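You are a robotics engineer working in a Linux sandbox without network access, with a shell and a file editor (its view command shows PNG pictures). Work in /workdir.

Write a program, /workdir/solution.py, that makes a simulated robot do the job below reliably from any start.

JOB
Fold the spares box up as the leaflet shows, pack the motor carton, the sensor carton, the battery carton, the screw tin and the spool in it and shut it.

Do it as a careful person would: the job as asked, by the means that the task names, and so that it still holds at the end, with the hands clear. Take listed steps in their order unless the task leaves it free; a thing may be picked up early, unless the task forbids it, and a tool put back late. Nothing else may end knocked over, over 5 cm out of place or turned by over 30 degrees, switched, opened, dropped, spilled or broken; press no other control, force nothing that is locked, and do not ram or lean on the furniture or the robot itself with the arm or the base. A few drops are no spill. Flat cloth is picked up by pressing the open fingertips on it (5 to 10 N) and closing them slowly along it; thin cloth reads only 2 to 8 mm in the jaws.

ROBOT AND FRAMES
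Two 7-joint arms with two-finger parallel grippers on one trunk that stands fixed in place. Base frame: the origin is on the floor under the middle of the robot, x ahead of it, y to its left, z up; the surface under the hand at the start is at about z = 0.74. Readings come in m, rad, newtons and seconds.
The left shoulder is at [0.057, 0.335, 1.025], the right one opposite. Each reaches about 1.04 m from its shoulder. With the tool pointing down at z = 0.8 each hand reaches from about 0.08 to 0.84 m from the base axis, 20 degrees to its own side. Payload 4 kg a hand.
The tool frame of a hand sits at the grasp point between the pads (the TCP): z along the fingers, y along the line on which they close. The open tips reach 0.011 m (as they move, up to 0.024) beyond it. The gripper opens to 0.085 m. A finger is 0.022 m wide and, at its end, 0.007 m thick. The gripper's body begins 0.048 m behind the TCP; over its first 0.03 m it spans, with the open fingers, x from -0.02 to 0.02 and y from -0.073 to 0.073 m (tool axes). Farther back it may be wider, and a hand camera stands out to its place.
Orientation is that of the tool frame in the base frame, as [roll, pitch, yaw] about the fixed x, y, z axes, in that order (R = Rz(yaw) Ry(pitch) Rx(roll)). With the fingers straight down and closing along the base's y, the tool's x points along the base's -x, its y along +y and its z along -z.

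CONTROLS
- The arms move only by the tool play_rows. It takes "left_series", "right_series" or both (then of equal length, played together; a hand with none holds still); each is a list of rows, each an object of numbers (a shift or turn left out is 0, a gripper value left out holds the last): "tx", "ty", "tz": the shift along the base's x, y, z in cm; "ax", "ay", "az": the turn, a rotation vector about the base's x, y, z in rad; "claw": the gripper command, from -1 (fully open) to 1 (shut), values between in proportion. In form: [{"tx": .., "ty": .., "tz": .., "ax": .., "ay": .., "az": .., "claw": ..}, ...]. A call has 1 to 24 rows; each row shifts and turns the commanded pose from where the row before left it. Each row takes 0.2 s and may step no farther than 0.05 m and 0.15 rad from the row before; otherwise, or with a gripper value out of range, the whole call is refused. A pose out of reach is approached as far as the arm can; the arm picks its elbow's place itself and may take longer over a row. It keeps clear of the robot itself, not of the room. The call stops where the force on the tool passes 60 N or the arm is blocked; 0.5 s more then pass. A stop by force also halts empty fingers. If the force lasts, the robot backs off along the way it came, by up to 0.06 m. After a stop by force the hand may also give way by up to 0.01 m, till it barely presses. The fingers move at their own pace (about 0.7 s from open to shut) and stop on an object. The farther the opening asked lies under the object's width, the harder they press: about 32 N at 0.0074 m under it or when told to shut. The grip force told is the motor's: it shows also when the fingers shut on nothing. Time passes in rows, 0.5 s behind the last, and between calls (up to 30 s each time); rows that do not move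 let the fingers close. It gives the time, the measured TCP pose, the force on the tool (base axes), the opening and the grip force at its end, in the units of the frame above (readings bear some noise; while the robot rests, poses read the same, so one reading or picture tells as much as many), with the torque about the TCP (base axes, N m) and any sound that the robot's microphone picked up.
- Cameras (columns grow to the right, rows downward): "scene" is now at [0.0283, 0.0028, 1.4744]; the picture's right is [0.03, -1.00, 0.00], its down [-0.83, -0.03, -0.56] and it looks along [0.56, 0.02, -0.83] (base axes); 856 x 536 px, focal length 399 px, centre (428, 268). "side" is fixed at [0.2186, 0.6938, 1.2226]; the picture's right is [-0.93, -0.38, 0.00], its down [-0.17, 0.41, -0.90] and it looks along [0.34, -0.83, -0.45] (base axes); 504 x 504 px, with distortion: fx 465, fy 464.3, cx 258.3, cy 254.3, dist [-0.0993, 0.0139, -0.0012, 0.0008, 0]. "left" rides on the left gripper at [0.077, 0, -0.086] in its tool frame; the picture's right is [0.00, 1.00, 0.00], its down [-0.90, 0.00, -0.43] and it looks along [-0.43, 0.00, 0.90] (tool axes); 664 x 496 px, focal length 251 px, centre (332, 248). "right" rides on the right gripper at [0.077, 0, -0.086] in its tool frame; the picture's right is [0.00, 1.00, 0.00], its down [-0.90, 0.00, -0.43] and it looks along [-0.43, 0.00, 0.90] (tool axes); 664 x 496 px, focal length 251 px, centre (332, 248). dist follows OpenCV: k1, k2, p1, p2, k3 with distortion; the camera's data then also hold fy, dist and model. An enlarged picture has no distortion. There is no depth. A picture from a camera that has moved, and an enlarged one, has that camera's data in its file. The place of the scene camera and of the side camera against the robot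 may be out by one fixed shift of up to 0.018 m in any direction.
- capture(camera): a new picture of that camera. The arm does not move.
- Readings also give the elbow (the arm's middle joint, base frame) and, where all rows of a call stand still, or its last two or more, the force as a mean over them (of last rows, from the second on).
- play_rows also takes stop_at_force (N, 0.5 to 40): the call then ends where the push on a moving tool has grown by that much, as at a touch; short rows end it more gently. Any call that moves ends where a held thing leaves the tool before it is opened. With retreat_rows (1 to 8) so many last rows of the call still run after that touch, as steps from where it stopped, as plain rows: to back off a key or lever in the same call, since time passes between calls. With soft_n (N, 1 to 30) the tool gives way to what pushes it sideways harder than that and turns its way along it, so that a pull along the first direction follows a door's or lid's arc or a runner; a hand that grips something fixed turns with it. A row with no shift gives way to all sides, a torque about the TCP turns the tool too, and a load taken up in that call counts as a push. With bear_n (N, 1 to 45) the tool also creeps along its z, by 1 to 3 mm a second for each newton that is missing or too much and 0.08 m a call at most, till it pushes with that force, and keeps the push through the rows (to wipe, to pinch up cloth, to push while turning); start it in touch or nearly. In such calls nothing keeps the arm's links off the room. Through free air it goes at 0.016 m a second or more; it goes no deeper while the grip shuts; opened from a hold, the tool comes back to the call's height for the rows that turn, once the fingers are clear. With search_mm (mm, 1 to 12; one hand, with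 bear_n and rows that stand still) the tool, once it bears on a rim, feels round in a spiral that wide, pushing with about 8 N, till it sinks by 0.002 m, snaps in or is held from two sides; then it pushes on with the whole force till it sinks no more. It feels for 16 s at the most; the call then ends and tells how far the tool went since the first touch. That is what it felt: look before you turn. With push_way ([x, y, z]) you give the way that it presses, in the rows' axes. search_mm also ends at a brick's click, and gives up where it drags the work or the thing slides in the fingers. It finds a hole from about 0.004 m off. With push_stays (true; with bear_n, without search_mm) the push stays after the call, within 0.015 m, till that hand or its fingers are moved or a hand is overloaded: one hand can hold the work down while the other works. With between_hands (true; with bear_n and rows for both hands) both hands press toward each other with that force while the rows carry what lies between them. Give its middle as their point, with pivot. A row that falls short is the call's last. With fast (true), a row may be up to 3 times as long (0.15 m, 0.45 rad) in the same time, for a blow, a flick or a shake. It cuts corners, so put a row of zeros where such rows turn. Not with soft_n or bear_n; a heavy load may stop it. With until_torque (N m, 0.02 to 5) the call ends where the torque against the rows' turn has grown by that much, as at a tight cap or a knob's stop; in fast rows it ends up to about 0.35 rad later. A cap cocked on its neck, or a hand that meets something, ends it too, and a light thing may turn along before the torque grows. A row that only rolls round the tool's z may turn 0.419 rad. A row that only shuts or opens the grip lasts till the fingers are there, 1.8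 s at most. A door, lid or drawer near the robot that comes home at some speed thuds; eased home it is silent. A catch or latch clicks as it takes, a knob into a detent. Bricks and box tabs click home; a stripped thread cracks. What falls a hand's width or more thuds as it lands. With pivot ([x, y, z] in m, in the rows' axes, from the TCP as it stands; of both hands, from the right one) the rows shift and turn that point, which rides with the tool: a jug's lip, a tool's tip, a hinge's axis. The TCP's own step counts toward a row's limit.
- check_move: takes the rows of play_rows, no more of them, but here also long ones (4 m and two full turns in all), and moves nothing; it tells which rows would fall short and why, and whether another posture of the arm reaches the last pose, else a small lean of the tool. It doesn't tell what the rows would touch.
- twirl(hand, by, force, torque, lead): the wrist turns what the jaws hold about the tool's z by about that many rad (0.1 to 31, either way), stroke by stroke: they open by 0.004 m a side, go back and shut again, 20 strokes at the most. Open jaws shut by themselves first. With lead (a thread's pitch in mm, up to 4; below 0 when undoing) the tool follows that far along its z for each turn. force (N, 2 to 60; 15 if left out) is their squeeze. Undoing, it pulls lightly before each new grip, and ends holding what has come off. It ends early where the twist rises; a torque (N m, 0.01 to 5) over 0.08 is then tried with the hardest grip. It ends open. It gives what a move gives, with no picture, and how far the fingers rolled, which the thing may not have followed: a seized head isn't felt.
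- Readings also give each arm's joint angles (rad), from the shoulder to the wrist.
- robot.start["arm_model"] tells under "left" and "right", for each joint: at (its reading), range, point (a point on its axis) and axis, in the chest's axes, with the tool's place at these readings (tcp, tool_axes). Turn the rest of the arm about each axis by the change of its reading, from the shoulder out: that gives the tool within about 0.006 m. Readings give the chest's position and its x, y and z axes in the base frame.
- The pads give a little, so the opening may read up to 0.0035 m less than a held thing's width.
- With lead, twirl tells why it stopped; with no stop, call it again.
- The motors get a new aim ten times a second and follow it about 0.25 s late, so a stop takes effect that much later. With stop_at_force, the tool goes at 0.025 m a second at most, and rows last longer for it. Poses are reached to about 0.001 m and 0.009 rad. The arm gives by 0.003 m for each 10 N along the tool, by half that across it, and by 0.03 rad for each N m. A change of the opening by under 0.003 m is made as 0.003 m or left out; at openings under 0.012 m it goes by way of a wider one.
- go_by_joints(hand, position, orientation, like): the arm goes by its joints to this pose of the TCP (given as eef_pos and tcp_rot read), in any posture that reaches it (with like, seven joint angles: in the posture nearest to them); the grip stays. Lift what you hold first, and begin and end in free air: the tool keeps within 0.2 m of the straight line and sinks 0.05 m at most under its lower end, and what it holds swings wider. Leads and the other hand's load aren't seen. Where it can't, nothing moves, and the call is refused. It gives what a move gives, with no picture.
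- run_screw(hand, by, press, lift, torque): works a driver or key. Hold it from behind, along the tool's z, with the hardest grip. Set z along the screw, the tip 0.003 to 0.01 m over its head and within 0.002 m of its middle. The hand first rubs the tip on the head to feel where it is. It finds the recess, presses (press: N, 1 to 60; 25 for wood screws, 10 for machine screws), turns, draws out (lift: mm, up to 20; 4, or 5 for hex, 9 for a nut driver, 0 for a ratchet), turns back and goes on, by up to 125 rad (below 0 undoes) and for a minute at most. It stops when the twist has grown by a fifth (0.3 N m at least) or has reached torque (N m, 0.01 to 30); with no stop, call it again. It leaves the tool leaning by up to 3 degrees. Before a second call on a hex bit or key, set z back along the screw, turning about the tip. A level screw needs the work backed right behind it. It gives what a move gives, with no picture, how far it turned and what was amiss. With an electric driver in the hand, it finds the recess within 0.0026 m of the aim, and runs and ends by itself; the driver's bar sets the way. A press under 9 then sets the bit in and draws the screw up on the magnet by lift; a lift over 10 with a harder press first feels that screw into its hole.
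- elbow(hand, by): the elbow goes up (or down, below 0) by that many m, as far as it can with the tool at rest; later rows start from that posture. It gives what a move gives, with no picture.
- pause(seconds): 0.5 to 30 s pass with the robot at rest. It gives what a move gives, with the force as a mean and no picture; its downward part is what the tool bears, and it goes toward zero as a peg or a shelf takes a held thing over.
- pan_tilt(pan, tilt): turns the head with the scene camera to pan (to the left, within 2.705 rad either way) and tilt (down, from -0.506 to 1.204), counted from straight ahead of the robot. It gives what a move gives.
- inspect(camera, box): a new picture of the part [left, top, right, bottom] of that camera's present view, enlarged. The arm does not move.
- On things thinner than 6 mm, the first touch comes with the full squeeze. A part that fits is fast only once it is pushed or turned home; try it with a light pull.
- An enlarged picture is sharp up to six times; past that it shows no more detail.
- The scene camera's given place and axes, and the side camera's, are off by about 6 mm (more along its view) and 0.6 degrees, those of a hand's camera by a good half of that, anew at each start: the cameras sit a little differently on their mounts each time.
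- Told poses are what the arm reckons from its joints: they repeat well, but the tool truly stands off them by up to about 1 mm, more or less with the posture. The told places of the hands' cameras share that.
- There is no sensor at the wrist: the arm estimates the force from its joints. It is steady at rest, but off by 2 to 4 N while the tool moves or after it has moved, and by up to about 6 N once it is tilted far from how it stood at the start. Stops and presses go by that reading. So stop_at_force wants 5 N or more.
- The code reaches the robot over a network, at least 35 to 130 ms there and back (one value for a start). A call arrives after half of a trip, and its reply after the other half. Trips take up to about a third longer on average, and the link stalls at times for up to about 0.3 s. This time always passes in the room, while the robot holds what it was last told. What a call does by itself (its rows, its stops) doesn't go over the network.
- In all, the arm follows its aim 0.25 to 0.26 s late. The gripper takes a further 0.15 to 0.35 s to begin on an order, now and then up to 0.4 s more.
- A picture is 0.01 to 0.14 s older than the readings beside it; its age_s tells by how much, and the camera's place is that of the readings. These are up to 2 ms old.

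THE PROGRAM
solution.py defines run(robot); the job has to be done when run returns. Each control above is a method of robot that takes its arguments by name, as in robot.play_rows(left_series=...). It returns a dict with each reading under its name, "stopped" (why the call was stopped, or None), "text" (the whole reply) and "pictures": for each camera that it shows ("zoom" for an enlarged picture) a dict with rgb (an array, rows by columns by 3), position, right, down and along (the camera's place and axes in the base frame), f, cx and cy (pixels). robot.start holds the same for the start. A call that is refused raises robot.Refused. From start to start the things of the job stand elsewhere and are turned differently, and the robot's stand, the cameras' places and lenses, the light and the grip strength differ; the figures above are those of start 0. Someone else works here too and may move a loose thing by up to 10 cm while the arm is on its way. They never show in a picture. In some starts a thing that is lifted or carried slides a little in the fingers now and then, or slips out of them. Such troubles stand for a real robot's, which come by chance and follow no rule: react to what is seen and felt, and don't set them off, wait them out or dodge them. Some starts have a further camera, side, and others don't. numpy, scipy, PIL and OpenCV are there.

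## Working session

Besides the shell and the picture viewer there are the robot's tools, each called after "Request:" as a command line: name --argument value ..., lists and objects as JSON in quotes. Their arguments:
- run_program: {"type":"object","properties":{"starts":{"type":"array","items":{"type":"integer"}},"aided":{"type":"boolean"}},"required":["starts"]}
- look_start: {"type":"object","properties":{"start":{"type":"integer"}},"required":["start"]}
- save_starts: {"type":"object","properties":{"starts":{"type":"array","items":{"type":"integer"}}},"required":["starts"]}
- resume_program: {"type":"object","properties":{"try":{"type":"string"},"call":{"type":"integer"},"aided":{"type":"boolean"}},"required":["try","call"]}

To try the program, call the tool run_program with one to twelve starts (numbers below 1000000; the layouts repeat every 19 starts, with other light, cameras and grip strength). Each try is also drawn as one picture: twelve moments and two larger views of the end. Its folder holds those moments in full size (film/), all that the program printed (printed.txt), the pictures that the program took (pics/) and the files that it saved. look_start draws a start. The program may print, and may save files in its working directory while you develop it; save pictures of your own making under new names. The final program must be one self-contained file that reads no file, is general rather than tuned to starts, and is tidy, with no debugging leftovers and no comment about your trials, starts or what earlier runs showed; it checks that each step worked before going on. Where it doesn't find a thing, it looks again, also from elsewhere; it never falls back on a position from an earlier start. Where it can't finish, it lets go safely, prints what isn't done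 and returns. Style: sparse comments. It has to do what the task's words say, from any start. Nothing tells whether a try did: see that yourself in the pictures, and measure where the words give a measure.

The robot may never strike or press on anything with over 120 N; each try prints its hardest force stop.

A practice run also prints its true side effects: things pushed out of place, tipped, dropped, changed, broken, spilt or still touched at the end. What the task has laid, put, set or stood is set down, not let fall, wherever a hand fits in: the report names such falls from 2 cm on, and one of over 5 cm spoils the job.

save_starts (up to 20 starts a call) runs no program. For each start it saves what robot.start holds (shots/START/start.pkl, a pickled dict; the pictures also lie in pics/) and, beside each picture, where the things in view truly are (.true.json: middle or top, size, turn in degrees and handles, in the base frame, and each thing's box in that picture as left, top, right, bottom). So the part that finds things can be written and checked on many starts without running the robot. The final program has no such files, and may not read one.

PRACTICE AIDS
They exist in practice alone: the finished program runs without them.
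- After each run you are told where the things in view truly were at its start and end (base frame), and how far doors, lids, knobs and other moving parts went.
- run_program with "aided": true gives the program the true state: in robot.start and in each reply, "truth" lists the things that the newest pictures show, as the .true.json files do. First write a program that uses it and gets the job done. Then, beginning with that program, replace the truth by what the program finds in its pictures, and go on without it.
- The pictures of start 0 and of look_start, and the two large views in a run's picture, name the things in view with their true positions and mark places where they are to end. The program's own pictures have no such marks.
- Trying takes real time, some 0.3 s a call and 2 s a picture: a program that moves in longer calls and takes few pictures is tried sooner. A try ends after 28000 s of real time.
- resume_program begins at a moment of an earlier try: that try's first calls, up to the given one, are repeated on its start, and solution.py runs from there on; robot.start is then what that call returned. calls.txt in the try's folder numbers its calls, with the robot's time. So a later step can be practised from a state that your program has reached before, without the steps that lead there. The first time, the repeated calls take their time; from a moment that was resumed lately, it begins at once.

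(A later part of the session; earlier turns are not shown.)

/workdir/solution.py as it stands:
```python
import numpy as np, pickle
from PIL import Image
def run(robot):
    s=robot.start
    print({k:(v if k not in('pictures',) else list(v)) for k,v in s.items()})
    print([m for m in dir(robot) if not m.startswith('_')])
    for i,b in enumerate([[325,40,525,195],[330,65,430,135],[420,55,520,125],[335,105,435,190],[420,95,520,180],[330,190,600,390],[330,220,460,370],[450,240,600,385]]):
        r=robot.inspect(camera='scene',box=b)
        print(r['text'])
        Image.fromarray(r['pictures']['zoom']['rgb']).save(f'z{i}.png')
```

View /workdir/pics/rect0.png

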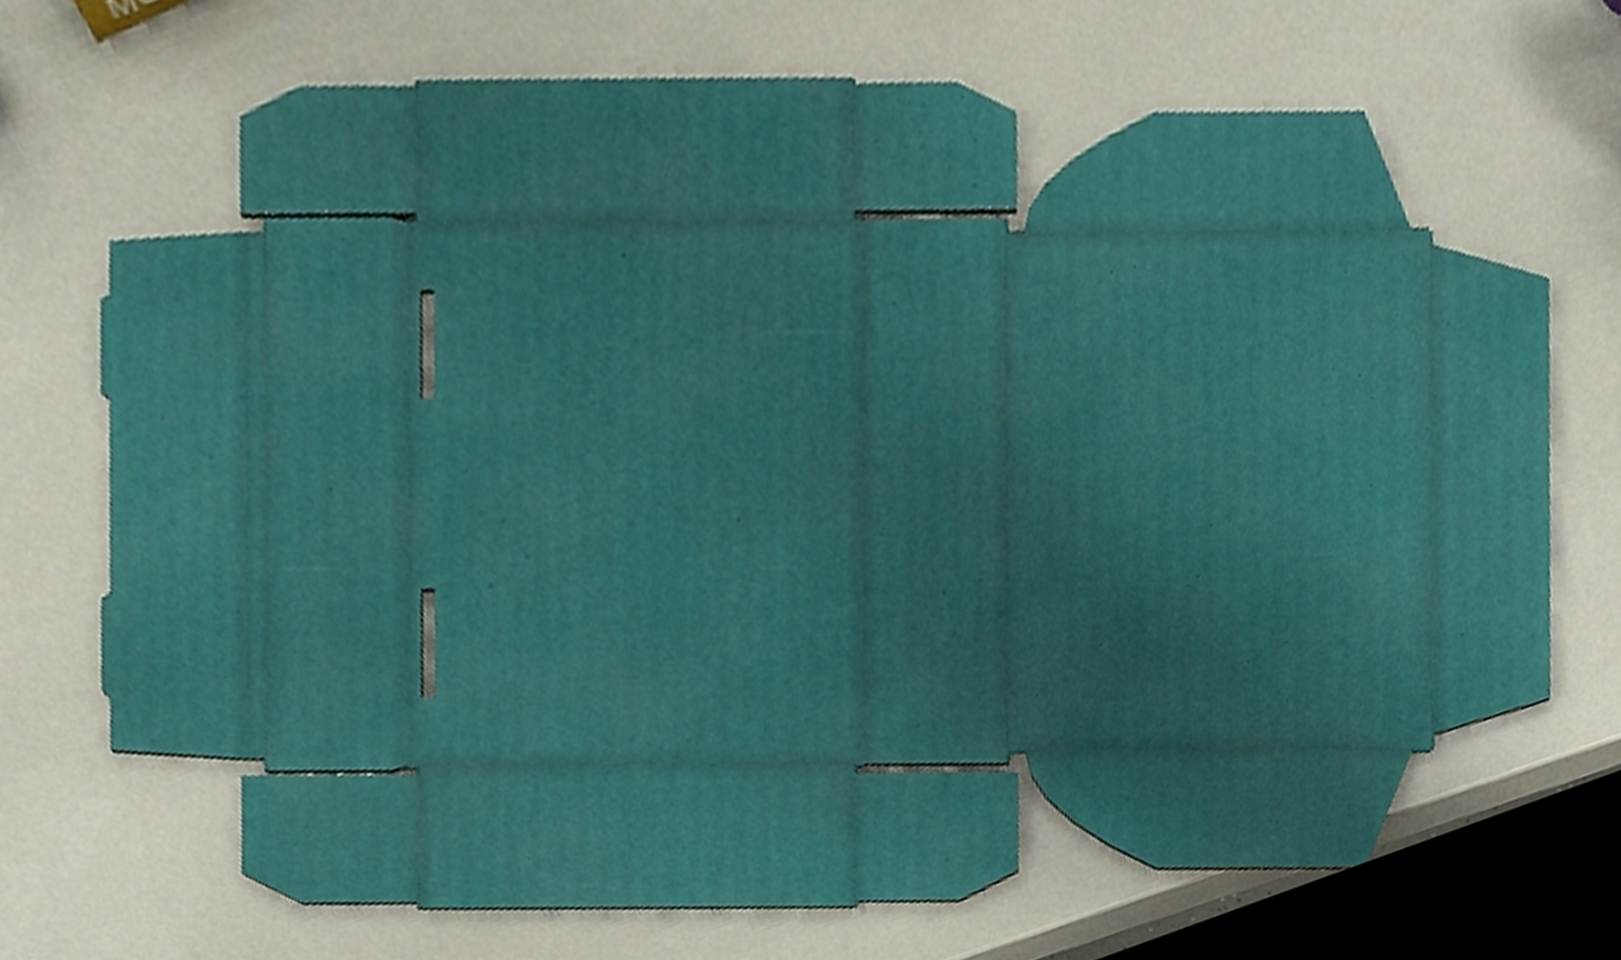

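```bash
cd /workdir; mkdir -p dev; cat > dev/lib0.py <<'EOF'
import numpy as np, time, pickle
from PIL import Image
from scipy.spatial.transform import Rotation as Rot
np.set_printoptions(suppress=True, precision=4, linewidth=200)
UP=np.array([0,0,1.])
def unit(v):
    v=np.asarray(v,float); return v/np.linalg.norm(v)
def frame(z,y=None,x=None):
    z=unit(z)
    if y is None: y=np.cross(z,x)
    y=unit(np.asarray(y,float)-np.dot(y,z)*z)
    return np.c_[np.cross(y,z),y,z]
def rv(v): return Rot.from_rotvec(v).as_matrix()
class Bot:
    def __init__(s,robot):
        s.r=robot; s.last=robot.start; s.truth={}; s.note(robot.start)
        s.cmd={h:s.pose(h) for h in('left','right')}
    def note(s,r):
        if 'left_eef_pos' in r: s.last=r
        for t in r.get('truth',[]) or []: s.truth[t['name']]=t
        return r
    def pose(s,h):
        return np.array(s.last[h+'_eef_pos'],float),Rot.from_euler('xyz',s.last[h+'_tcp_rot']).as_matrix()
    def rows(s,h,way,step,turn):
        p,R=s.cmd[h]; out=[]
        for w in way:
            q,S=w[0],w[1]
            d=q-p; a=Rot.from_matrix(S@R.T).as_rotvec()
            n=max(1,int(np.ceil(max(np.linalg.norm(d)/step,np.linalg.norm(a)/turn))))
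            for i in range(n):
                row=dict(tx=100*d[0]/n,ty=100*d[1]/n,tz=100*d[2]/n,ax=a[0]/n,ay=a[1]/n,az=a[2]/n)
                if len(w)>2: row['claw']=w[2]
                out.append({k:float(v) for k,v in row.items()})
            p,R=q,S
        s.cmd[h]=(p,R)
        return out
    def go(s,left=None,right=None,step=.04,turn=.14,**kw):
        ser={h:s.rows(h,w,step,turn) for h,w in(('left',left),('right',right)) if w}
        n=max(map(len,ser.values()))
        for v in ser.values(): v+= [{'tx':0.}]*(n-len(v))
        for i in range(0,n,24):
            r=s.note(s.r.play_rows(**{h+'_series':v[i:i+24] for h,v in ser.items()},**kw))
            if r['stopped']:
                print('STOP',r['stopped']); break
        if r['stopped'] or 'bear_n' in kw or 'soft_n' in kw:
            for h in ser: s.cmd[h]=s.pose(h)
        return r
    def show(s,tag=''):
        for h in('left','right'):
            p,R=s.pose(h)
            print(tag,h,p,'err',(p-s.cmd[h][0])*1000,'F',s.last[h+'_force'],'w',s.last[h+'_width'])
    def angles(s):
        return {n[11:]:t['now'] for n,t in s.truth.items() if 'now' in t and abs(t['now'])>.4}
    def snap(s,name,cam='scene',at=None,size=.2):
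        if at is None: r=s.note(s.r.capture(camera=cam)); P=r['pictures'][cam]
        else:
            c=s.r.start['pictures'][cam]; d=np.array(at)-c['position']; z=d@c['along']
            u=c['cx']+c['f']*(d@c['right'])/z; v=c['cy']+c['f']*(d@c['down'])/z; k=c['f']*size/z
            r=s.note(s.r.inspect(camera=cam,box=[int(u-k),int(v-k*.7),int(u+k),int(v+k*.7)])); P=r['pictures']['zoom']
        Image.fromarray(P['rgb']).save(name+'.png')
    def box(s):
        b=s.truth['spares box']; return np.array([*b['centre'][:2],.74]),rv(UP*np.radians(b['yaw']))
EOF
cat > dev/e1.py <<'EOF'
def run(robot):
    B=Bot(robot); c,M=B.box(); ex,ey=M[:,0],M[:,1]
    W=lambda x,y,z: c+M@np.array([x,y,z])/1000
    Rh=frame(-UP-.45*ey,x=ex); Rl=frame(-UP+.3*ey-.2*ex,x=ex)
    T=lambda p,R:(p-R[:,2]*.024,R)
    t=time.time()
    r=B.go(left=[(*T(W(160,-40,60),Rl),1)],right=[(*T(W(0,40,40),Rh),1)])
    print(time.time()-t,{k:(v if k not in('pictures','truth') else len(v)) for k,v in r.items()}); B.show()
    r=B.go(right=[T(W(0,40,-5),Rh)],stop_at_force=6); print(r['text']); B.show()
    r=B.go(right=[B.cmd['right']]*4,bear_n=15,push_stays=True,push_way=[0,0,-1]); print(r['text']); B.show()
    Rl=frame(-UP,x=ex)
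    r=B.go(left=[T(W(160,-40,20),Rl)]);B.show()
    r=B.go(left=[T(W(160,-40,-5),Rl)],stop_at_force=6); print(r['text']); B.show()
    B.snap('a','scene',c); B.snap('b','side',c); B.snap('c','left')
    print(list(B.truth))
EOF
cat dev/lib0.py dev/e1.py > solution.py
```

```text
(no output)
```

Request:
run_program --starts '[3]' --aided true

```text
start 3: the program ran to its end; ended at 10 s after 8 calls; force stops 0; side effects: kit box is still touched; picture: runs/003_start3/film.png
truly, at the start (base frame, m): spares box middle [0.549, 0.092, 0.741], turned -168.0 degrees; motor carton middle [0.756, 0.037, 0.75], turned 105.0 degrees; spares box inside top [0.55, 0.091, 0.743], turned -168.0 degrees; sensor carton middle [0.778, 0.203, 0.749], turned 153.0 degrees; battery carton middle [0.803, 0.264, 0.748], turned -177.0 degrees; screw tin middle [0.769, -0.209, 0.748], turned 179.0 degrees; spool middle [0.803, -0.042, 0.749], turned 91.0 degrees; alcohol bottle middle [0.553, -0.308, 0.786], turned -90.0 degrees; spares box right lid wing middle [0.488, -0.125, 0.741], turned to 0.0 degrees (shut 90.0, open 0.0); flux bottle middle [0.492, -0.308, 0.772], turned -90.0 degrees; lens fluid bottle middle [0.435, -0.308, 0.781], turned -90.0 degrees; spares box lid flap middle [0.61, -0.189, 0.741], turned to 0.0 degrees (shut 90.0, open 0.0); glue remover bottle middle [0.615, -0.308, 0.777], turned -90.0 degrees; spares box lid middle [0.591, -0.1, 0.741], turned to 0.0 degrees (shut 90.0, open 0.0); contact cleaner bottle middle [0.675, -0.308, 0.79], turned -90.0 degrees; spares box right back ear middle [0.458, -0.03, 0.741], turned to 0.0 degrees (shut 90.0, open 0.0)
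truly, at the end (base frame, m): spares box middle [0.55, 0.093, 0.741], turned -168.0 degrees; motor carton middle [0.756, 0.037, 0.75], turned 105.0 degrees; spares box inside top [0.551, 0.091, 0.743], turned -168.0 degrees; sensor carton middle [0.778, 0.203, 0.749], turned 153.0 degrees; battery carton middle [0.803, 0.264, 0.748], turned -177.0 degrees; screw tin middle [0.769, -0.209, 0.748], turned 179.0 degrees; spool middle [0.803, -0.042, 0.749], turned 91.0 degrees; spares box back wall middle [0.571, -0.006, 0.742], turned to 0.0 degrees (shut 90.0, open 0.0); spares box right side middle [0.437, 0.069, 0.742], turned to 0.0 degrees (shut 90.0, open 0.0); spares box right front ear middle [0.416, 0.169, 0.742], turned to 0.0 degrees (shut 90.0, open 0.0); spares box right back ear middle [0.458, -0.029, 0.742], turned to 0.0 degrees (shut 90.0, open 0.0); spares box left back ear middle [0.684, 0.019, 0.742], turned to 0.0 degrees (shut 90.0, open 0.0); spares box left side middle [0.663, 0.117, 0.742], turned to 0.0 degrees (shut 90.0, open 0.0); spares box lid middle [0.592, -0.099, 0.742], turned to -0.0 degrees (shut 90.0, open 0.0); spares box front wall middle [0.529, 0.192, 0.742], turned to 0.0 degrees (shut 90.0, open 0.0); spares box wall top middle [0.523, 0.218, 0.742], turned to -0.0 degrees (shut 90.0, open 0.0)
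truly, parts that move: spares box right lid wing turns from 90 (shut) to 0 (open) degrees: 0 at the start, 0 to 0 on the way, 0 at the end; spares box lid flap turns from 90 (shut) to 0 (open) degrees: 0 at the start, 0 to 0 on the way, 0 at the end; spares box lid turns from 90 (shut) to 0 (open) degrees: 0 at the start, 0 to 0 on the way, -0 at the end; spares box right back ear turns from 90 (shut) to 0 (open) degrees: 0 at the start, 0 to 0 on the way, 0 at the end; spares box back wall turns from 90 (shut) to 0 (open) degrees: -0 at the start, -0 to -0 on the way, 0 at the end; spares box right side turns from 90 (shut) to 0 (open) degrees: 0 at the start, 0 to 0 on the way, 0 at the end; spares box right front ear turns from 90 (shut) to 0 (open) degrees: -0 at the start, -0 to -0 on the way, 0 at the end; spares box left side turns from 90 (shut) to 0 (open) degrees: 0 at the start, 0 to 0 on the way, 0 at the end
 [0.04, -0.09, 0.19]
right_width: 0.0
right_finger_force: 21.5
right_joint angles: [0.042, 1.168, -0.853, 1.311, 0.506, 0.789, 2.578]
right_elbow: [0.4451, -0.3212, 1.194]
right joints allow a turn about the tool's z of: [6.283, -0.698]
chest position: [-0.0003, 0.0001, 1.0247]
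chest axes: [[1.0, 0.0, 0.0004], [0.0, 1.0, 0.0001], [-0.0004, -0.0001, 1.0]]
head pan, tilt: [0.01, 0.894]
 left [0.3782 0.1037 0.8224] err [-0.1549  0.1536 -0.1773] F [-1.1, 0.1, 0.4] w 0.0
 right [0.5592 0.043  0.7651] err [0. 0. 0.] F [-4.1, -4.8, 15.4] w 0.0
 left [0.3841 0.0979 0.7835] err [-0.0799  0.04   -0.5   ] F [0.0, -0.8, 1.8] w 0.0
 right [0.5593 0.0431 0.7651] err [0.1 0.1 0. ] F [-3.9, -4.3, 15.2] w 0.0
STOP stopped in row 1 (left hand): the force on the tool changed by as much as was asked; the commanded pose now lies on the row's line, as far along as the tool got
t: 9.0
left_eef_pos: [0.3839, 0.0981, 0.7642]
left_tcp_rot: [-3.14, -0.002, -2.932]
left_force: [-0.9, 2.1, 1.7]
left_ft_torque: [-0.42, 0.02, -0.01]
left_width: 0.0
left_finger_force: 22.5
left_joint angles: [0.499, 0.677, -0.164, 2.014, 0.222, 0.468, 2.107]
left_elbow: [0.2941, 0.2089, 1.3529]
right_eef_pos: [0.5594, 0.0432, 0.7651]
right_tcp_rot: [2.716, 0.003, -2.929]
right_force: [-3.6, -4.4, 15.3]
right_still pressing with: 15
right_ft_torque: [0.05, -0.09, 0.2]
right_width: 0.0
right_finger_force: 22.6
right_joint angles: [0.042, 1.168, -0.853, 1.311, 0.506, 0.789, 2.58]
right_elbow: [0.4451, -0.3212, 1.194]
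left joints allow a turn about the tool's z of: [1.745, -6.283]
chest position: [-0.0003, 0.0001, 1.0247]
chest axes: [[1.0, 0.0, 0.0003], [0.0, 1.0, 0.0001], [-0.0003, -0.0001, 1.0]]
head pan, tilt: [0.01, 0.894]
stopped in row 1 (left hand): the force on the tool changed by as much as was asked; the commanded pose now lies on the row's line, as far along as the tool got
 left [0.3839 0.0981 0.7642] err [0. 0. 0.] F [-0.9, 2.1, 1.7] w 0.0
 right [0.5594 0.0432 0.7651] err [0.2 0.2 0. ] F [-3.6, -4.4, 15.3] w 0.0
['spares box', 'motor carton', 'spares box inside', 'sensor carton', 'battery carton', 'screw tin', 'spool', 'alcohol bottle', 'spares box right lid wing', 'flux bottle', 'lens fluid bottle', 'spares box lid flap', 'glue remover bottle', 'spares box lid', 'contact cleaner bottle', 'spares box right back ear', 'spares box back wall', 'spares box right side', 'spares box right front ear', 'spares box left side', 'spares box left back ear', 'spares box front wall', 'spares box wall top']
```

```bash
cd /workdir; head -c 2500 runs/003_start3/printed.txt; cat runs/003_start3/calls.txt; ls runs/003_start3/pics; cat > dev/mont.py <<'EOF'
import sys,glob
from PIL import Image,ImageDraw
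def mont(files,out,w=640,cols=3):
    ims=[Image.open(f).convert('RGB') for f in files]
    ims=[i.resize((w,int(i.height*w/i.width))) for i in ims]; h=max(i.height for i in ims)
    W=Image.new('RGB',(w*min(cols,len(ims)),h*((len(ims)+cols-1)//cols)))
    for k,(i,f) in enumerate(zip(ims,files)):
        ImageDraw.Draw(i).text((4,2),f.split('/')[-1][:-4],fill='red',font_size=18); W.paste(i,((k%cols)*w,(k//cols)*h))
    W.save(out)
if __name__=='__main__':
    mont(sys.argv[3:],'/workdir/pics/m.png',int(sys.argv[1]),int(sys.argv[2]))
EOF
python3 dev/mont.py 600 3 runs/003_start3/[abc].png
```

```text
1.6950979232788086 {'stopped': None, 'text': "t: 2.2\nleft_eef_pos: [0.3782, 0.1039, 0.822]\nleft_tcp_rot: [-2.842, 0.182, -2.88]\nleft_force: [-1.3, 0.2, 0.7]\nleft_ft_torque: [0.11, -0.12, -0.07]\nleft_width: 0.0\nleft_finger_force: 22.3\nleft_joint angles: [0.41, 0.442, -0.183, 2.346, 0.208, 0.019, 2.136]\nleft_elbow: [0.2259, 0.2639, 1.4059]\nright_eef_pos: [0.5589, 0.0442, 0.8015]\nright_tcp_rot: [2.721, -0.002, -2.929]\nright_force: [-0.6, 0.4, 0.4]\nright_ft_torque: [-0.02, -0.14, 0.19]\nright_width: 0.0\nright_finger_force: 21.8\nright_joint angles: [0.042, 1.114, -0.876, 1.292, 0.478, 0.859, 2.571]\nright_elbow: [0.4351, -0.3219, 1.2152]\nleft joints allow a turn about the tool's z of: [2.094, -6.283]\nright joints allow a turn about the tool's z of: [6.283, -0.873]\nchest position: [-0.0001, 0.0002, 1.0247]\nchest axes: [[1.0, 0.0, 0.0], [0.0, 1.0, 0.0], [0.0, 0.0, 1.0]]\nhead pan, tilt: [0.01, 0.894]", 't': 2.2, 'left_eef_pos': [0.3782, 0.1039, 0.822], 'left_tcp_rot': [-2.842, 0.182, -2.88], 'left_force': [-1.3, 0.2, 0.7], 'left_ft_torque': [0.11, -0.12, -0.07], 'left_width': 0.0, 'left_finger_force': 22.3, 'left_joint angles': [0.41, 0.442, -0.183, 2.346, 0.208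, 0.019, 2.136], 'left_elbow': [0.2259, 0.2639, 1.4059], 'right_eef_pos': [0.5589, 0.0442, 0.8015], 'right_tcp_rot': [2.721, -0.002, -2.929], 'right_force': [-0.6, 0.4, 0.4], 'right_ft_torque': [-0.02, -0.14, 0.19], 'right_width': 0.0, 'right_finger_force': 21.8, 'right_joint angles': [0.042, 1.114, -0.876, 1.292, 0.478, 0.859, 2.571], 'right_elbow': [0.4351, -0.3219, 1.2152], "left joints allow a turn about the tool's z of": [2.094, -6.283], "right joints allow a turn about the tool's z of": [6.283, -0.873], 'chest position': [-0.0001, 0.0002, 1.0247], 'chest axes': [[1.0, 0.0, 0.0], [0.0, 1.0, 0.0], [0.0, 0.0, 1.0]], 'head pan, tilt': [0.01, 0.894], 'truth': 16, 'pictures': 0}
 left [0.3782 0.1039 0.822 ] err [-0.1549  0.3536 -0.5773] F [-1.3, 0.2, 0.7] w 0.0
 right [0.5589 0.0442 0.8015] err [-0.4641  0.9594 -0.3861] F [-0.6, 0.4, 0.4] w 0.0
STOP stopped in row 2 (right hand): the force on the tool changed by as much as was asked; the commanded pose now lies on the row's line, as far along as the tool got
t: 4.6
left_eef_pos: [0.3785, 0.1038, 0.8223]
left_tcp_rot: [-2.842, 0.182, -2.88]
left_force: [-1.1, 0.0, 0.4]
left_ft_torque: [0.01, -0.07, -0.16]
left_width: 0.0
left_finger_force: 22.0
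left_joint angles: [0.407, 0.442, -0.187, 2.344, 0.208, 0.021, 2.138]
left_elbow: [0.2259, 0.2631 2.2 s play_rows
2 4.6 s play_rows
3 6.0 s play_rows
4 7.3 s play_rows
5 9.0 s play_rows
6 9.1 s inspect
7 9.3 s inspect
8 9.5 s capture
000_left.json
000_left.png
000_right.json
000_right.png
000_scene.json
000_scene.png
000_side.json
000_side.png
007_zoom.json
007_zoom.png
008_zoom.json
008_zoom.png
009_left.json
009_left.png
```

View /workdir/pics/m.png

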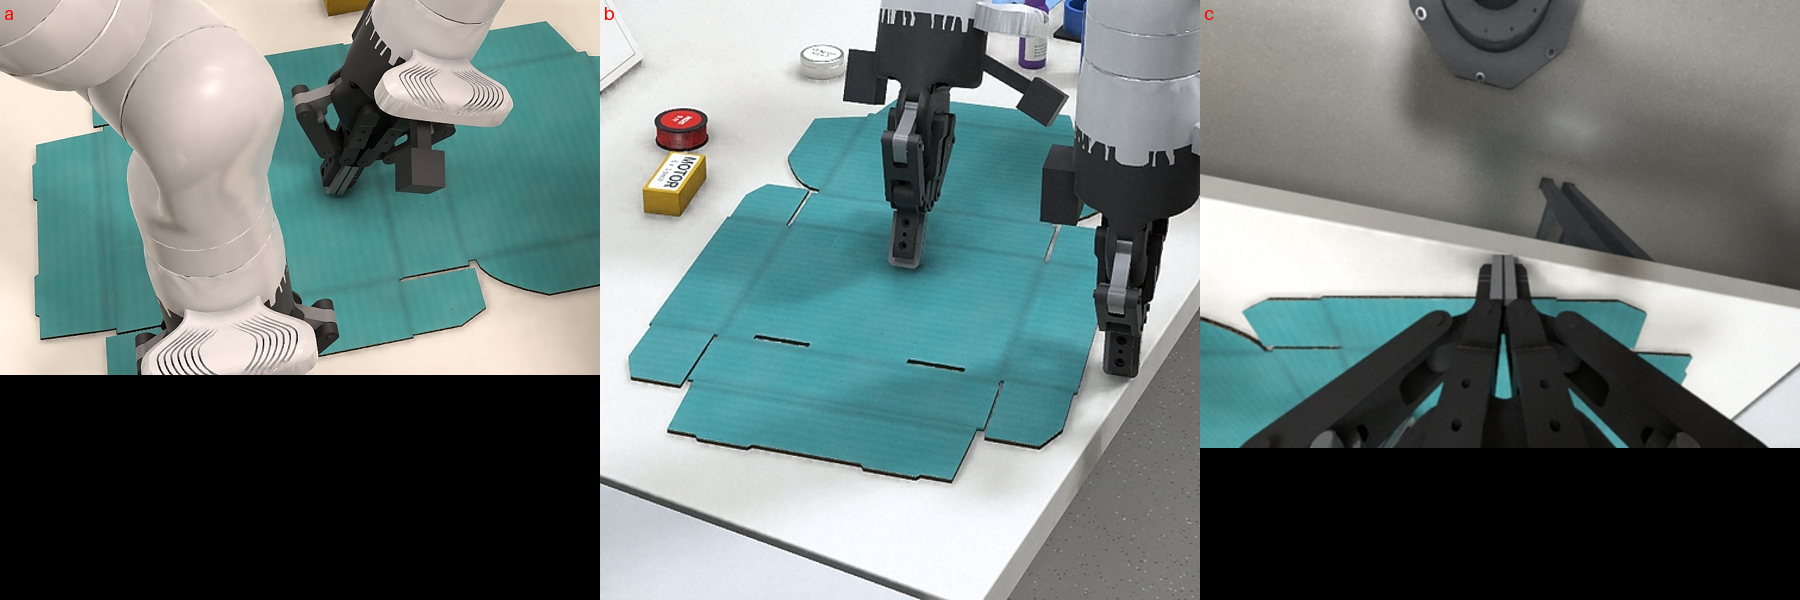

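```bash
cd /workdir; cat > dev/e2.py <<'EOF'
def run(robot):
    B=Bot(robot); c,M=B.box(); ex,ey=M[:,0],M[:,1]
    W=lambda x,y,z: c+M@np.array([x,y,z])/1000
    Rl=frame(-UP,x=ex)
    N=lambda p,R=Rl:(p-R@[-.011,0,.024],R)
    def rep(tag):
        p,R=B.pose('left'); n=M.T@(p+R@[-.011,0,.024]-c)*1000
        print(tag,n.round(1),(M.T@B.last['left_force']).round(1),B.angles(),B.truth['spares box']['centre'])
    B.go(left=[N(W(145,-40,.6))]);rep('a')
    for x in (141,140,139,138.3):
        B.go(left=[N(W(x,-40,.6))]);rep(x)
    for a in (5,10,20,30,40,50,60):
        t=np.radians(a); B.go(left=[N(W(91.5+47*np.cos(t),-40,.6+47*np.sin(t)))]);rep(a)
    for x,z in ((105,38),(93,35),(130,35),(85,35),(130,35),(75,33),(130,33),(65,28),(130,28)):
        B.go(left=[N(W(x,-40,z))],step=.015);rep((x,z))
    for i in range(3):
        B.note(robot.pause(seconds=10));rep('wait')
    B.snap('b','side',c)
EOF
cat dev/lib0.py dev/e2.py > solution.py
```

```text
(no output)
```

Request:
resume_program --try "runs/003_start3" --call 5 --aided true

```text
start 3: the program crashed; ended at 61 s after 24 calls; force stops 0; side effects: kit box is still touched; picture: runs/004_start3/film.png
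truly, at the start (base frame, m): spares box middle [0.549, 0.092, 0.741], turned -168.0 degrees; motor carton middle [0.756, 0.037, 0.75], turned 105.0 degrees; spares box inside top [0.55, 0.091, 0.743], turned -168.0 degrees; sensor carton middle [0.778, 0.203, 0.749], turned 153.0 degrees; battery carton middle [0.803, 0.264, 0.748], turned -177.0 degrees; screw tin middle [0.769, -0.209, 0.748], turned 179.0 degrees; spool middle [0.803, -0.042, 0.749], turned 91.0 degrees; alcohol bottle middle [0.553, -0.308, 0.786], turned -90.0 degrees; spares box right lid wing middle [0.488, -0.125, 0.741], turned to 0.0 degrees (shut 90.0, open 0.0); flux bottle middle [0.492, -0.308, 0.772], turned -90.0 degrees; lens fluid bottle middle [0.435, -0.308, 0.781], turned -90.0 degrees; spares box lid flap middle [0.61, -0.189, 0.741], turned to 0.0 degrees (shut 90.0, open 0.0); glue remover bottle middle [0.615, -0.308, 0.777], turned -90.0 degrees; spares box lid middle [0.591, -0.1, 0.741], turned to 0.0 degrees (shut 90.0, open 0.0); contact cleaner bottle middle [0.675, -0.308, 0.79], turned -90.0 degrees; spares box right back ear middle [0.458, -0.03, 0.741], turned to 0.0 degrees (shut 90.0, open 0.0)
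truly, at the end (base frame, m): spares box middle [0.552, 0.094, 0.741], turned -168.0 degrees; motor carton middle [0.756, 0.037, 0.75], turned 105.0 degrees; spares box inside top [0.552, 0.092, 0.743], turned -168.0 degrees; sensor carton middle [0.778, 0.203, 0.749], turned 153.0 degrees; battery carton middle [0.803, 0.264, 0.748], turned -177.0 degrees; screw tin middle [0.769, -0.209, 0.748], turned 179.0 degrees; spool middle [0.803, -0.042, 0.749], turned 91.0 degrees; spares box back wall middle [0.573, -0.004, 0.742], turned to 0.0 degrees (shut 90.0, open 0.0); spares box right side middle [0.439, 0.07, 0.742], turned to 0.7 degrees (shut 90.0, open 0.0); spares box right front ear middle [0.417, 0.17, 0.742], turned to -0.0 degrees (shut 90.0, open 0.0); spares box right back ear middle [0.46, -0.028, 0.742], turned to 0.0 degrees (shut 90.0, open 0.0); spares box left back ear middle [0.686, 0.021, 0.742], turned to 0.0 degrees (shut 90.0, open 0.0); spares box left side middle [0.665, 0.119, 0.742], turned to 0.0 degrees (shut 90.0, open 0.0); spares box lid middle [0.593, -0.098, 0.742], turned to -0.0 degrees (shut 90.0, open 0.0); spares box front wall middle [0.53, 0.193, 0.742], turned to -0.0 degrees (shut 90.0, open 0.0); spares box wall top middle [0.525, 0.219, 0.742], turned to -0.0 degrees (shut 90.0, open 0.0)
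truly, parts that move: spares box right lid wing turns from 90 (shut) to 0 (open) degrees: 0 at the start, 0 to 0 on the way, 0 at the end; spares box lid flap turns from 90 (shut) to 0 (open) degrees: 0 at the start, 0 to 0 on the way, 0 at the end; spares box lid turns from 90 (shut) to 0 (open) degrees: 0 at the start, 0 to 0 on the way, -0 at the end; spares box right back ear turns from 90 (shut) to 0 (open) degrees: 0 at the start, 0 to 0 on the way, 0 at the end; spares box back wall turns from 90 (shut) to 0 (open) degrees: -0 at the start, -0 to -0 on the way, 0 at the end; spares box right side turns from 90 (shut) to 0 (open) degrees: 0 at the start, 0 to 0.7 on the way, 0.7 at the end; spares box right front ear turns from 90 (shut) to 0 (open) degrees: -0 at the start, -0 to -0 on the way, -0 at the end; spares box left side turns from 90 (shut) to 0 (open) degrees: 0 at the start, 0 to 0 on the way, 0 at the end
a [145.  -40.2   0.3] [ 3.5 -1.3 -0.6] {} [0.55, 0.093, 0.741]
141 [140.6 -40.    0.6] [ 2.3 -1.  -1.6] {} [0.55, 0.093, 0.741]
140 [140.1 -39.9   0.6] [ 2.3 -0.6 -1.8] {} [0.55, 0.093, 0.741]
139 [139.2 -39.7   0.9] [ 3.2 -0.8 -1.8] {} [0.55, 0.093, 0.741]
138.3 [138.8 -39.7   1. ] [ 3.9 -0.3 -1.8] {} [0.551, 0.093, 0.741]
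5 [137.8 -40.6   5. ] [ 1.7  2.  -2. ] {'right side': 0.7} [0.551, 0.093, 0.741]
10 [137.7 -40.5   8.7] [ 0.3  1.  -1.9] {'right side': 0.7} [0.551, 0.093, 0.741]
20 [135.8 -40.2  16.4] [ 0.1 -1.  -1.8] {'right side': 0.7} [0.551, 0.094, 0.741]
30 [132.1 -39.3  24.5] [ 0.6 -1.5 -2.6] {'right side': 0.7} [0.551, 0.094, 0.741]
40 [127.8 -40.3  30.6] [ 0.6 -2.4 -1.2] {'right side': 0.7} [0.551, 0.094, 0.741]
50 [121.7 -39.6  36.6] [ 0.4 -1.  -3.3] {'right side': 0.7} [0.551, 0.094, 0.741]
60 [114.8 -39.4  41.2] [ 1.  -0.2 -2.6] {'right side': 0.7} [0.551, 0.094, 0.741]
(105, 38) [104.9 -40.2  37.7] [-0.6 -0.9 -0.6] {'right side': 0.7} [0.551, 0.094, 0.741]
(93, 35) [ 92.6 -40.4  34.1] [ 0.5  0.1 -0.7] {'right side': 0.7} [0.551, 0.094, 0.741]
(130, 35) [130.5 -40.   34.9] [-0.  -0.6 -1.4] {'right side': 0.7} [0.551, 0.094, 0.741]
(85, 35) [ 84.9 -39.6  34.9] [ 3.9  0.1 -3.3] {'right side': 0.7} [0.551, 0.094, 0.741]
(130, 35) [129.6 -39.9  35.4] [-1.5  0.6 -1.1] {'right side': 0.7} [0.551, 0.094, 0.741]
(75, 33) [ 75.2 -39.1  32.8] [-0.1  0.2  0.2] {'right side': 0.7} [0.551, 0.094, 0.741]
(130, 33) [129.7 -40.   33.6] [ 1.8  1.1 -2.1] {'right side': 0.7} [0.551, 0.094, 0.741]
(65, 28) [ 65.3 -40.   27.6] [ 0.1 -2.2 -0.5] {'right side': 0.7} [0.551, 0.094, 0.741]
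(130, 28) [130.1 -39.7  28.2] [ 0.9 -1.7 -3.2] {'right side': 0.7} [0.551, 0.094, 0.741]
wait [129.8 -39.7  28.1] [ 0.9 -1.6 -3.2] {'right side': 0.7} [0.551, 0.094, 0.741]
wait [129.8 -39.7  28.1] [ 1.1 -1.7 -3.3] {'right side': 0.7} [0.552, 0.094, 0.741]
wait [129.8 -39.7  28.1] [ 1.  -1.6 -3.3] {'right side': 0.7} [0.552, 0.094, 0.741]
Traceback (most recent call last):
  File "solution.py", line 80, in run
    B.snap('b','side',c)
    ~~~~~~^^^^^^^^^^^^^^
  File "solution.py", line 57, in snap
    c=s.r.start['pictures'][cam]; d=np.array(at)-c['position']; z=d@c['along']
      ~~~~~~~~~~~~~~~~~~~~~^^^^^
KeyError: 'side'
```

```bash
cd /workdir; python3 - <<'EOF'
s=open('dev/lib0.py').read()
s=s.replace("""c=s.r.start['pictures'][cam]; d""","""
            if cam not in s.cams: s.cams[cam]=s.r.start['pictures'].get(cam) or s.r.capture(camera=cam)['pictures'][cam]
            c=s.cams[cam]; d""").replace("s.truth={};","s.truth={}; s.cams={};")
open('dev/lib0.py','w').write(s)
EOF
cat > dev/e2.py <<'EOF'
def run(robot):
    B=Bot(robot); c,M=B.box(); ex,ey=M[:,0],M[:,1]
    W=lambda x,y,z: c+M@np.array([x,y,z])/1000
    Rl=frame(-UP,x=ex)
    N=lambda p,R=Rl:(p-R@[-.011,0,.024],R)
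    def rep(tag):
        p,R=B.pose('left'); n=M.T@(p+R@[-.011,0,.024]-c)*1000
        print(tag,n.round(1),(M.T@B.last['left_force']).round(1),(M.T@B.last['right_force']).round(1),B.angles(),B.truth['spares box']['centre'])
    B.go(left=[N(W(145,-40,.6))]);rep('a')
    for x in (140,139,138,137,136,135):
        B.go(left=[N(W(x,-40,.6))]);rep(x)
    for a in (3,6,10,20,30,40,50,60):
        t=np.radians(a); B.go(left=[N(W(87.5+47.5*np.cos(t),-40,.6+47.5*np.sin(t)))]);rep(a)
        if a in(10,30):B.snap('b%d'%a,'side',W(100,0,10),.1)
    for x,z in ((100,38),(90,35),(130,35),(80,35),(130,35),(70,33),(130,33),(60,28),(130,28)):
        B.go(left=[N(W(x,-40,z))],step=.015);rep((x,z))
    for i in range(2):
        B.note(robot.pause(seconds=10));rep('wait')
    B.snap('b','side',c)
EOF
cat dev/lib0.py dev/e2.py > solution.py
```

```text
(no output)
```

Request:
resume_program --try "runs/003_start3" --call 5 --aided true

```text
start 3: the program ran to its end; ended at 54 s after 30 calls; force stops 0; side effects: kit box is still touched; picture: runs/005_start3/film.png
truly, at the start (base frame, m): spares box middle [0.549, 0.092, 0.741], turned -168.0 degrees; motor carton middle [0.756, 0.037, 0.75], turned 105.0 degrees; spares box inside top [0.55, 0.091, 0.743], turned -168.0 degrees; sensor carton middle [0.778, 0.203, 0.749], turned 153.0 degrees; battery carton middle [0.803, 0.264, 0.748], turned -177.0 degrees; screw tin middle [0.769, -0.209, 0.748], turned 179.0 degrees; spool middle [0.803, -0.042, 0.749], turned 91.0 degrees; alcohol bottle middle [0.553, -0.308, 0.786], turned -90.0 degrees; spares box right lid wing middle [0.488, -0.125, 0.741], turned to 0.0 degrees (shut 90.0, open 0.0); flux bottle middle [0.492, -0.308, 0.772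], turned -90.0 degrees; lens fluid bottle middle [0.435, -0.308, 0.781], turned -90.0 degrees; spares box lid flap middle [0.61, -0.189, 0.741], turned to 0.0 degrees (shut 90.0, open 0.0); glue remover bottle middle [0.615, -0.308, 0.777], turned -90.0 degrees; spares box lid middle [0.591, -0.1, 0.741], turned to 0.0 degrees (shut 90.0, open 0.0); contact cleaner bottle middle [0.675, -0.308, 0.79], turned -90.0 degrees; spares box right back ear middle [0.458, -0.03, 0.741], turned to 0.0 degrees (shut 90.0, open 0.0)
truly, at the end (base frame, m): spares box middle [0.553, 0.094, 0.741], turned -168.0 degrees; motor carton middle [0.756, 0.037, 0.75], turned 105.0 degrees; spares box inside top [0.553, 0.093, 0.743], turned -168.0 degrees; sensor carton middle [0.778, 0.203, 0.749], turned 153.0 degrees; battery carton middle [0.803, 0.264, 0.748], turned -177.0 degrees; screw tin middle [0.769, -0.209, 0.748], turned 179.0 degrees; spool middle [0.803, -0.042, 0.749], turned 91.0 degrees; spares box back wall middle [0.573, -0.005, 0.742], turned to 0.0 degrees (shut 90.0, open 0.0); spares box right side middle [0.439, 0.071, 0.742], turned to 1.2 degrees (shut 90.0, open 0.0); spares box right front ear middle [0.419, 0.171, 0.742], turned to 0.0 degrees (shut 90.0, open 0.0); spares box right back ear middle [0.46, -0.027, 0.742], turned to 0.0 degrees (shut 90.0, open 0.0); spares box left back ear middle [0.686, 0.02, 0.742], turned to 0.0 degrees (shut 90.0, open 0.0); spares box left side middle [0.666, 0.118, 0.742], turned to 0.0 degrees (shut 90.0, open 0.0); spares box lid middle [0.592, -0.098, 0.742], turned to -0.0 degrees (shut 90.0, open 0.0); spares box front wall middle [0.532, 0.193, 0.742], turned to 0.0 degrees (shut 90.0, open 0.0); spares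 box wall top middle [0.527, 0.22, 0.742], turned to -0.0 degrees (shut 90.0, open 0.0)
truly, parts that move: spares box right lid wing turns from 90 (shut) to 0 (open) degrees: 0 at the start, 0 to 0 on the way, 0 at the end; spares box lid flap turns from 90 (shut) to 0 (open) degrees: 0 at the start, 0 to 0 on the way, 0 at the end; spares box lid turns from 90 (shut) to 0 (open) degrees: 0 at the start, 0 to 0 on the way, -0 at the end; spares box right back ear turns from 90 (shut) to 0 (open) degrees: 0 at the start, 0 to 0 on the way, 0 at the end; spares box back wall turns from 90 (shut) to 0 (open) degrees: -0 at the start, -0 to -0 on the way, 0 at the end; spares box right side turns from 90 (shut) to 0 (open) degrees: 0 at the start, 0 to 1.7 on the way, 1.2 at the end; spares box right front ear turns from 90 (shut) to 0 (open) degrees: -0 at the start, -0 to -0 on the way, 0 at the end; spares box left side turns from 90 (shut) to 0 (open) degrees: 0 at the start, 0 to 0 on the way, 0 at the end
0.3] [ 3.5 -1.3 -0.6] [ 4.3  3.5 15.3] {} [0.55, 0.093, 0.741]
140 [139.6 -39.8   0.6] [ 1.6 -0.7 -1.7] [ 4.4  3.4 15.5] {} [0.55, 0.093, 0.741]
139 [139.1 -39.7   0.6] [ 1.6 -0.5 -1.9] [ 4.2  3.3 15.2] {} [0.55, 0.093, 0.741]
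138 [138.9 -39.8   0.6] [ 3.4 -1.  -1.8] [ 4.   3.2 15.1] {} [0.55, 0.093, 0.741]
137 [137.7 -40.3   0.6] [ 4.6  0.1 -2.1] [ 2.7  3.2 13.4] {} [0.552, 0.094, 0.741]
136 [137.2 -40.4   0.7] [ 6.4 -0.1 -1.6] [ 1.9  3.1 14.3] {} [0.552, 0.094, 0.741]
135 [137.  -40.6   0.7] [ 6.6  0.2 -1.7] [ 1.8  3.1 14.5] {} [0.552, 0.094, 0.741]
3 [136.7 -40.7   2. ] [ 5.1 -1.1 -2.9] [ 1.6  3.  14.4] {'right side': 1.7} [0.552, 0.094, 0.741]
6 [133.9 -40.1   5.8] [ 0.6 -0.2 -2.4] [ 1.4  2.8 14.4] {'right side': 1.2} [0.552, 0.094, 0.741]
10 [133.8 -40.4   8.5] [ 1.5 -2.2 -2.3] [ 1.3  2.9 14.4] {'right side': 1.2} [0.552, 0.094, 0.741]
20 [131.6 -39.6  16.9] [ 1.  -1.7 -1.4] [ 1.3  2.8 14.4] {'right side': 1.2} [0.553, 0.094, 0.741]
30 [128.5 -40.   24.3] [ 1.2  0.2 -2.6] [ 1.3  2.8 14.3] {'right side': 1.2} [0.553, 0.094, 0.741]
40 [123.9 -39.9  30.9] [-0.   0.9 -3. ] [ 1.2  2.8 14.3] {'right side': 1.2} [0.553, 0.094, 0.741]
50 [117.8 -40.1  37.1] [ 0.2  0.2 -2. ] [ 1.2  2.7 14.3] {'right side': 1.2} [0.553, 0.094, 0.741]
60 [110.8 -39.9  42.1] [ 1.2 -0.3 -2.5] [ 1.2  2.8 14.4] {'right side': 1.2} [0.553, 0.094, 0.741]
(100, 38) [ 99.9 -39.9  37.9] [ 1.7  0.3 -0.1] [ 1.3  2.8 14.5] {'right side': 1.2} [0.553, 0.094, 0.741]
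(90, 35) [ 89.6 -39.8  35.2] [ 0.3 -0.8  0. ] [ 1.3  2.9 14.7] {'right side': 1.2} [0.553, 0.094, 0.741]
(130, 35) [129.8 -39.5  35.5] [-1.5 -0.1 -1.4] [ 1.   2.8 14.3] {'right side': 1.2} [0.553, 0.094, 0.741]
(80, 35) [ 79.8 -39.8  34.7] [-0.2  1.1  0. ] [ 1.3  2.8 14.3] {'right side': 1.2} [0.553, 0.094, 0.741]
(130, 35) [129.8 -40.2  35. ] [ 0.8 -0.9 -1.3] [ 0.8  2.6 14. ] {'right side': 1.2} [0.553, 0.094, 0.741]
(70, 33) [ 69.4 -39.9  33.4] [ 1.8 -0.5 -0.8] [ 1.2  2.7 14.2] {'right side': 1.2} [0.553, 0.094, 0.741]
(130, 33) [130.4 -39.6  33.6] [ 0.3 -1.4 -3. ] [ 0.9  2.8 14.2] {'right side': 1.2} [0.553, 0.094, 0.741]
(60, 28) [ 59.6 -39.8  28.5] [ 1.7  0.3 -0.7] [ 1.4  3.  14.7] {'right side': 1.2} [0.553, 0.094, 0.741]
(130, 28) [129.8 -39.1  28.4] [-0.1 -0.4  0. ] [ 0.9  2.7 14.2] {'right side': 1.2} [0.553, 0.094, 0.741]
wait [129.5 -39.2  28.2] [-0.2 -0.4  0.1] [ 0.9  2.6 14.2] {'right side': 1.2} [0.553, 0.094, 0.741]
wait [129.5 -39.2  28.2] [-0.2 -0.4  0. ] [ 0.8  2.5 14.2] {'right side': 1.2} [0.553, 0.094, 0.741]
```

```bash
cd /workdir; python3 dev/mont.py 600 3 runs/005_start3/b*.png
```

```text
(no output)
```

View /workdir/pics/m.png

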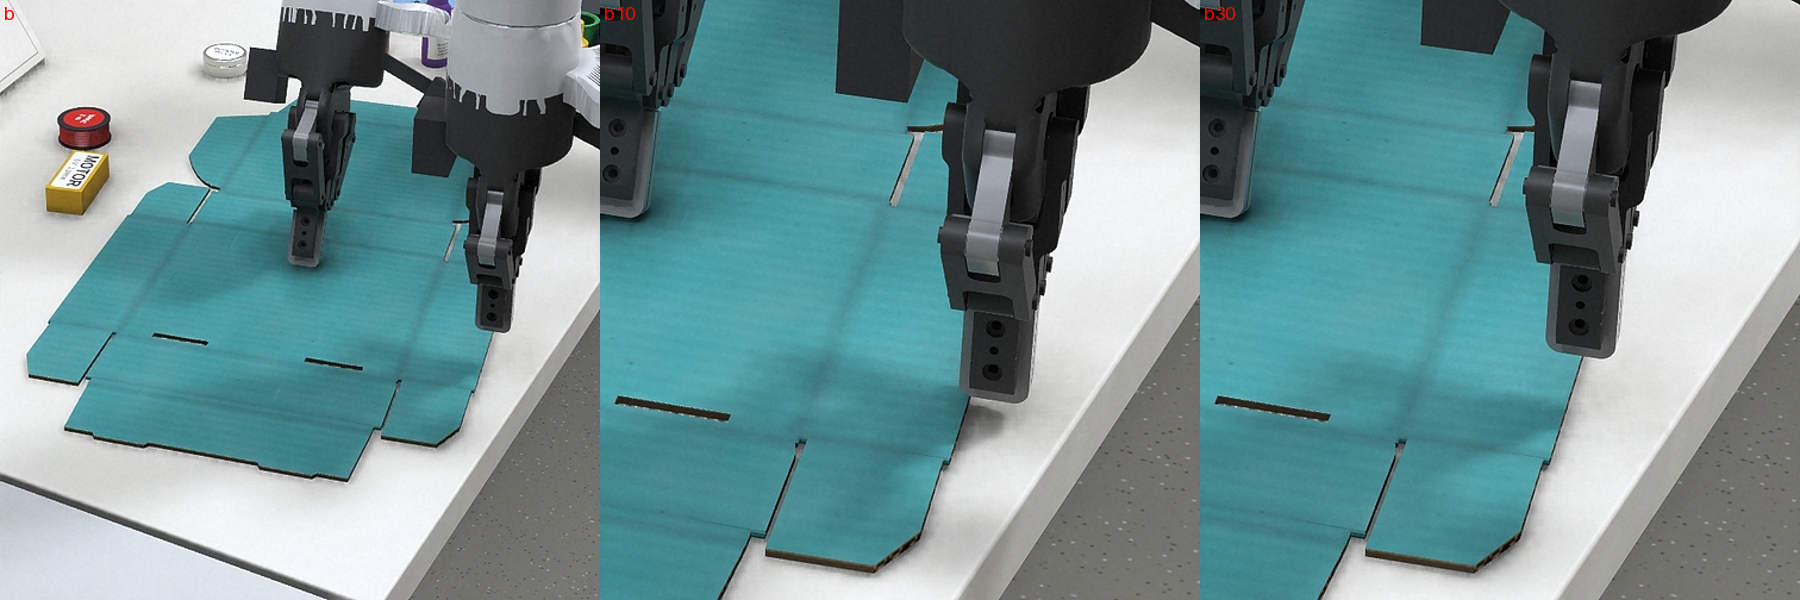

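```bash
cd /workdir; ls . dev runs
cat > dev/e3.py <<'EOF'
def run(robot):
    B=Bot(robot); c,M=B.box(); ex,ey=M[:,0],M[:,1]
    W=lambda x,y,z: c+M@np.array([x,y,z])/1000
    th=np.radians(12)
    Rl=frame(-UP*np.cos(th)-ex*np.sin(th),x=ey)
    sg=np.sign(Rl[:,1]@ex)
    print(sg)
    B.go(left=[(W(175,-50,70),B.cmd['left'][1])])
    Rl=frame(-UP*np.cos(th)-ex*np.sin(th),x=-ey); sg=np.sign(Rl[:,1]@ex)
    nose=np.array([0,-sg*.007,.024])
    N=lambda p,R=Rl:(p-R@nose,R)
    def rep(tag):
        p,R=B.pose('left'); n=M.T@(p+R@nose-c)*1000
        print(tag,n.round(1),(M.T@B.last['left_force']).round(1),(M.T@B.last['right_force']).round(1),B.angles(),B.truth['spares box']['centre'])
    B.go(left=[N(W(146,-50,30))]);rep('a')
    B.go(left=[N(W(146,-50,10))]);rep('a')
    B.go(left=[N(W(146,-50,-5))],stop_at_force=6);rep('a')
    p,R=B.pose('left'); z0=(p+R@nose-c)[2]*1000+.3
    for x in (140,138,136,135):
        B.go(left=[N(W(x,-50,z0))]);rep(x)
    B.snap('b0','side',W(130,-50,10),.06)
    for a in (2,4,6,10,20,30,40,50,60):
        t=np.radians(a); B.go(left=[N(W(87.5+47.5*np.cos(t),-50,z0+47.5*np.sin(t)))]);rep(a)
        if a in(10,30):B.snap('b%d'%a,'side',W(100,0,10),.1)
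    for x,z in ((100,38),(90,35),(130,35),(80,35),(130,35),(70,33),(130,33),(60,28),(130,28)):
        B.go(left=[N(W(x,-50,z))],step=.015);rep((x,z))
        if B.angles().get('right side',0)<5: break
EOF
cat dev/lib0.py dev/e3.py > solution.py
```

```text
.:
dev
geo.py
ov.py
pics
runs
shots
solution.py
start0

dev:
e1.py
e2.py
lib0.py
mont.py

runs:
002_start0
003_start3
004_start3
005_start3
```

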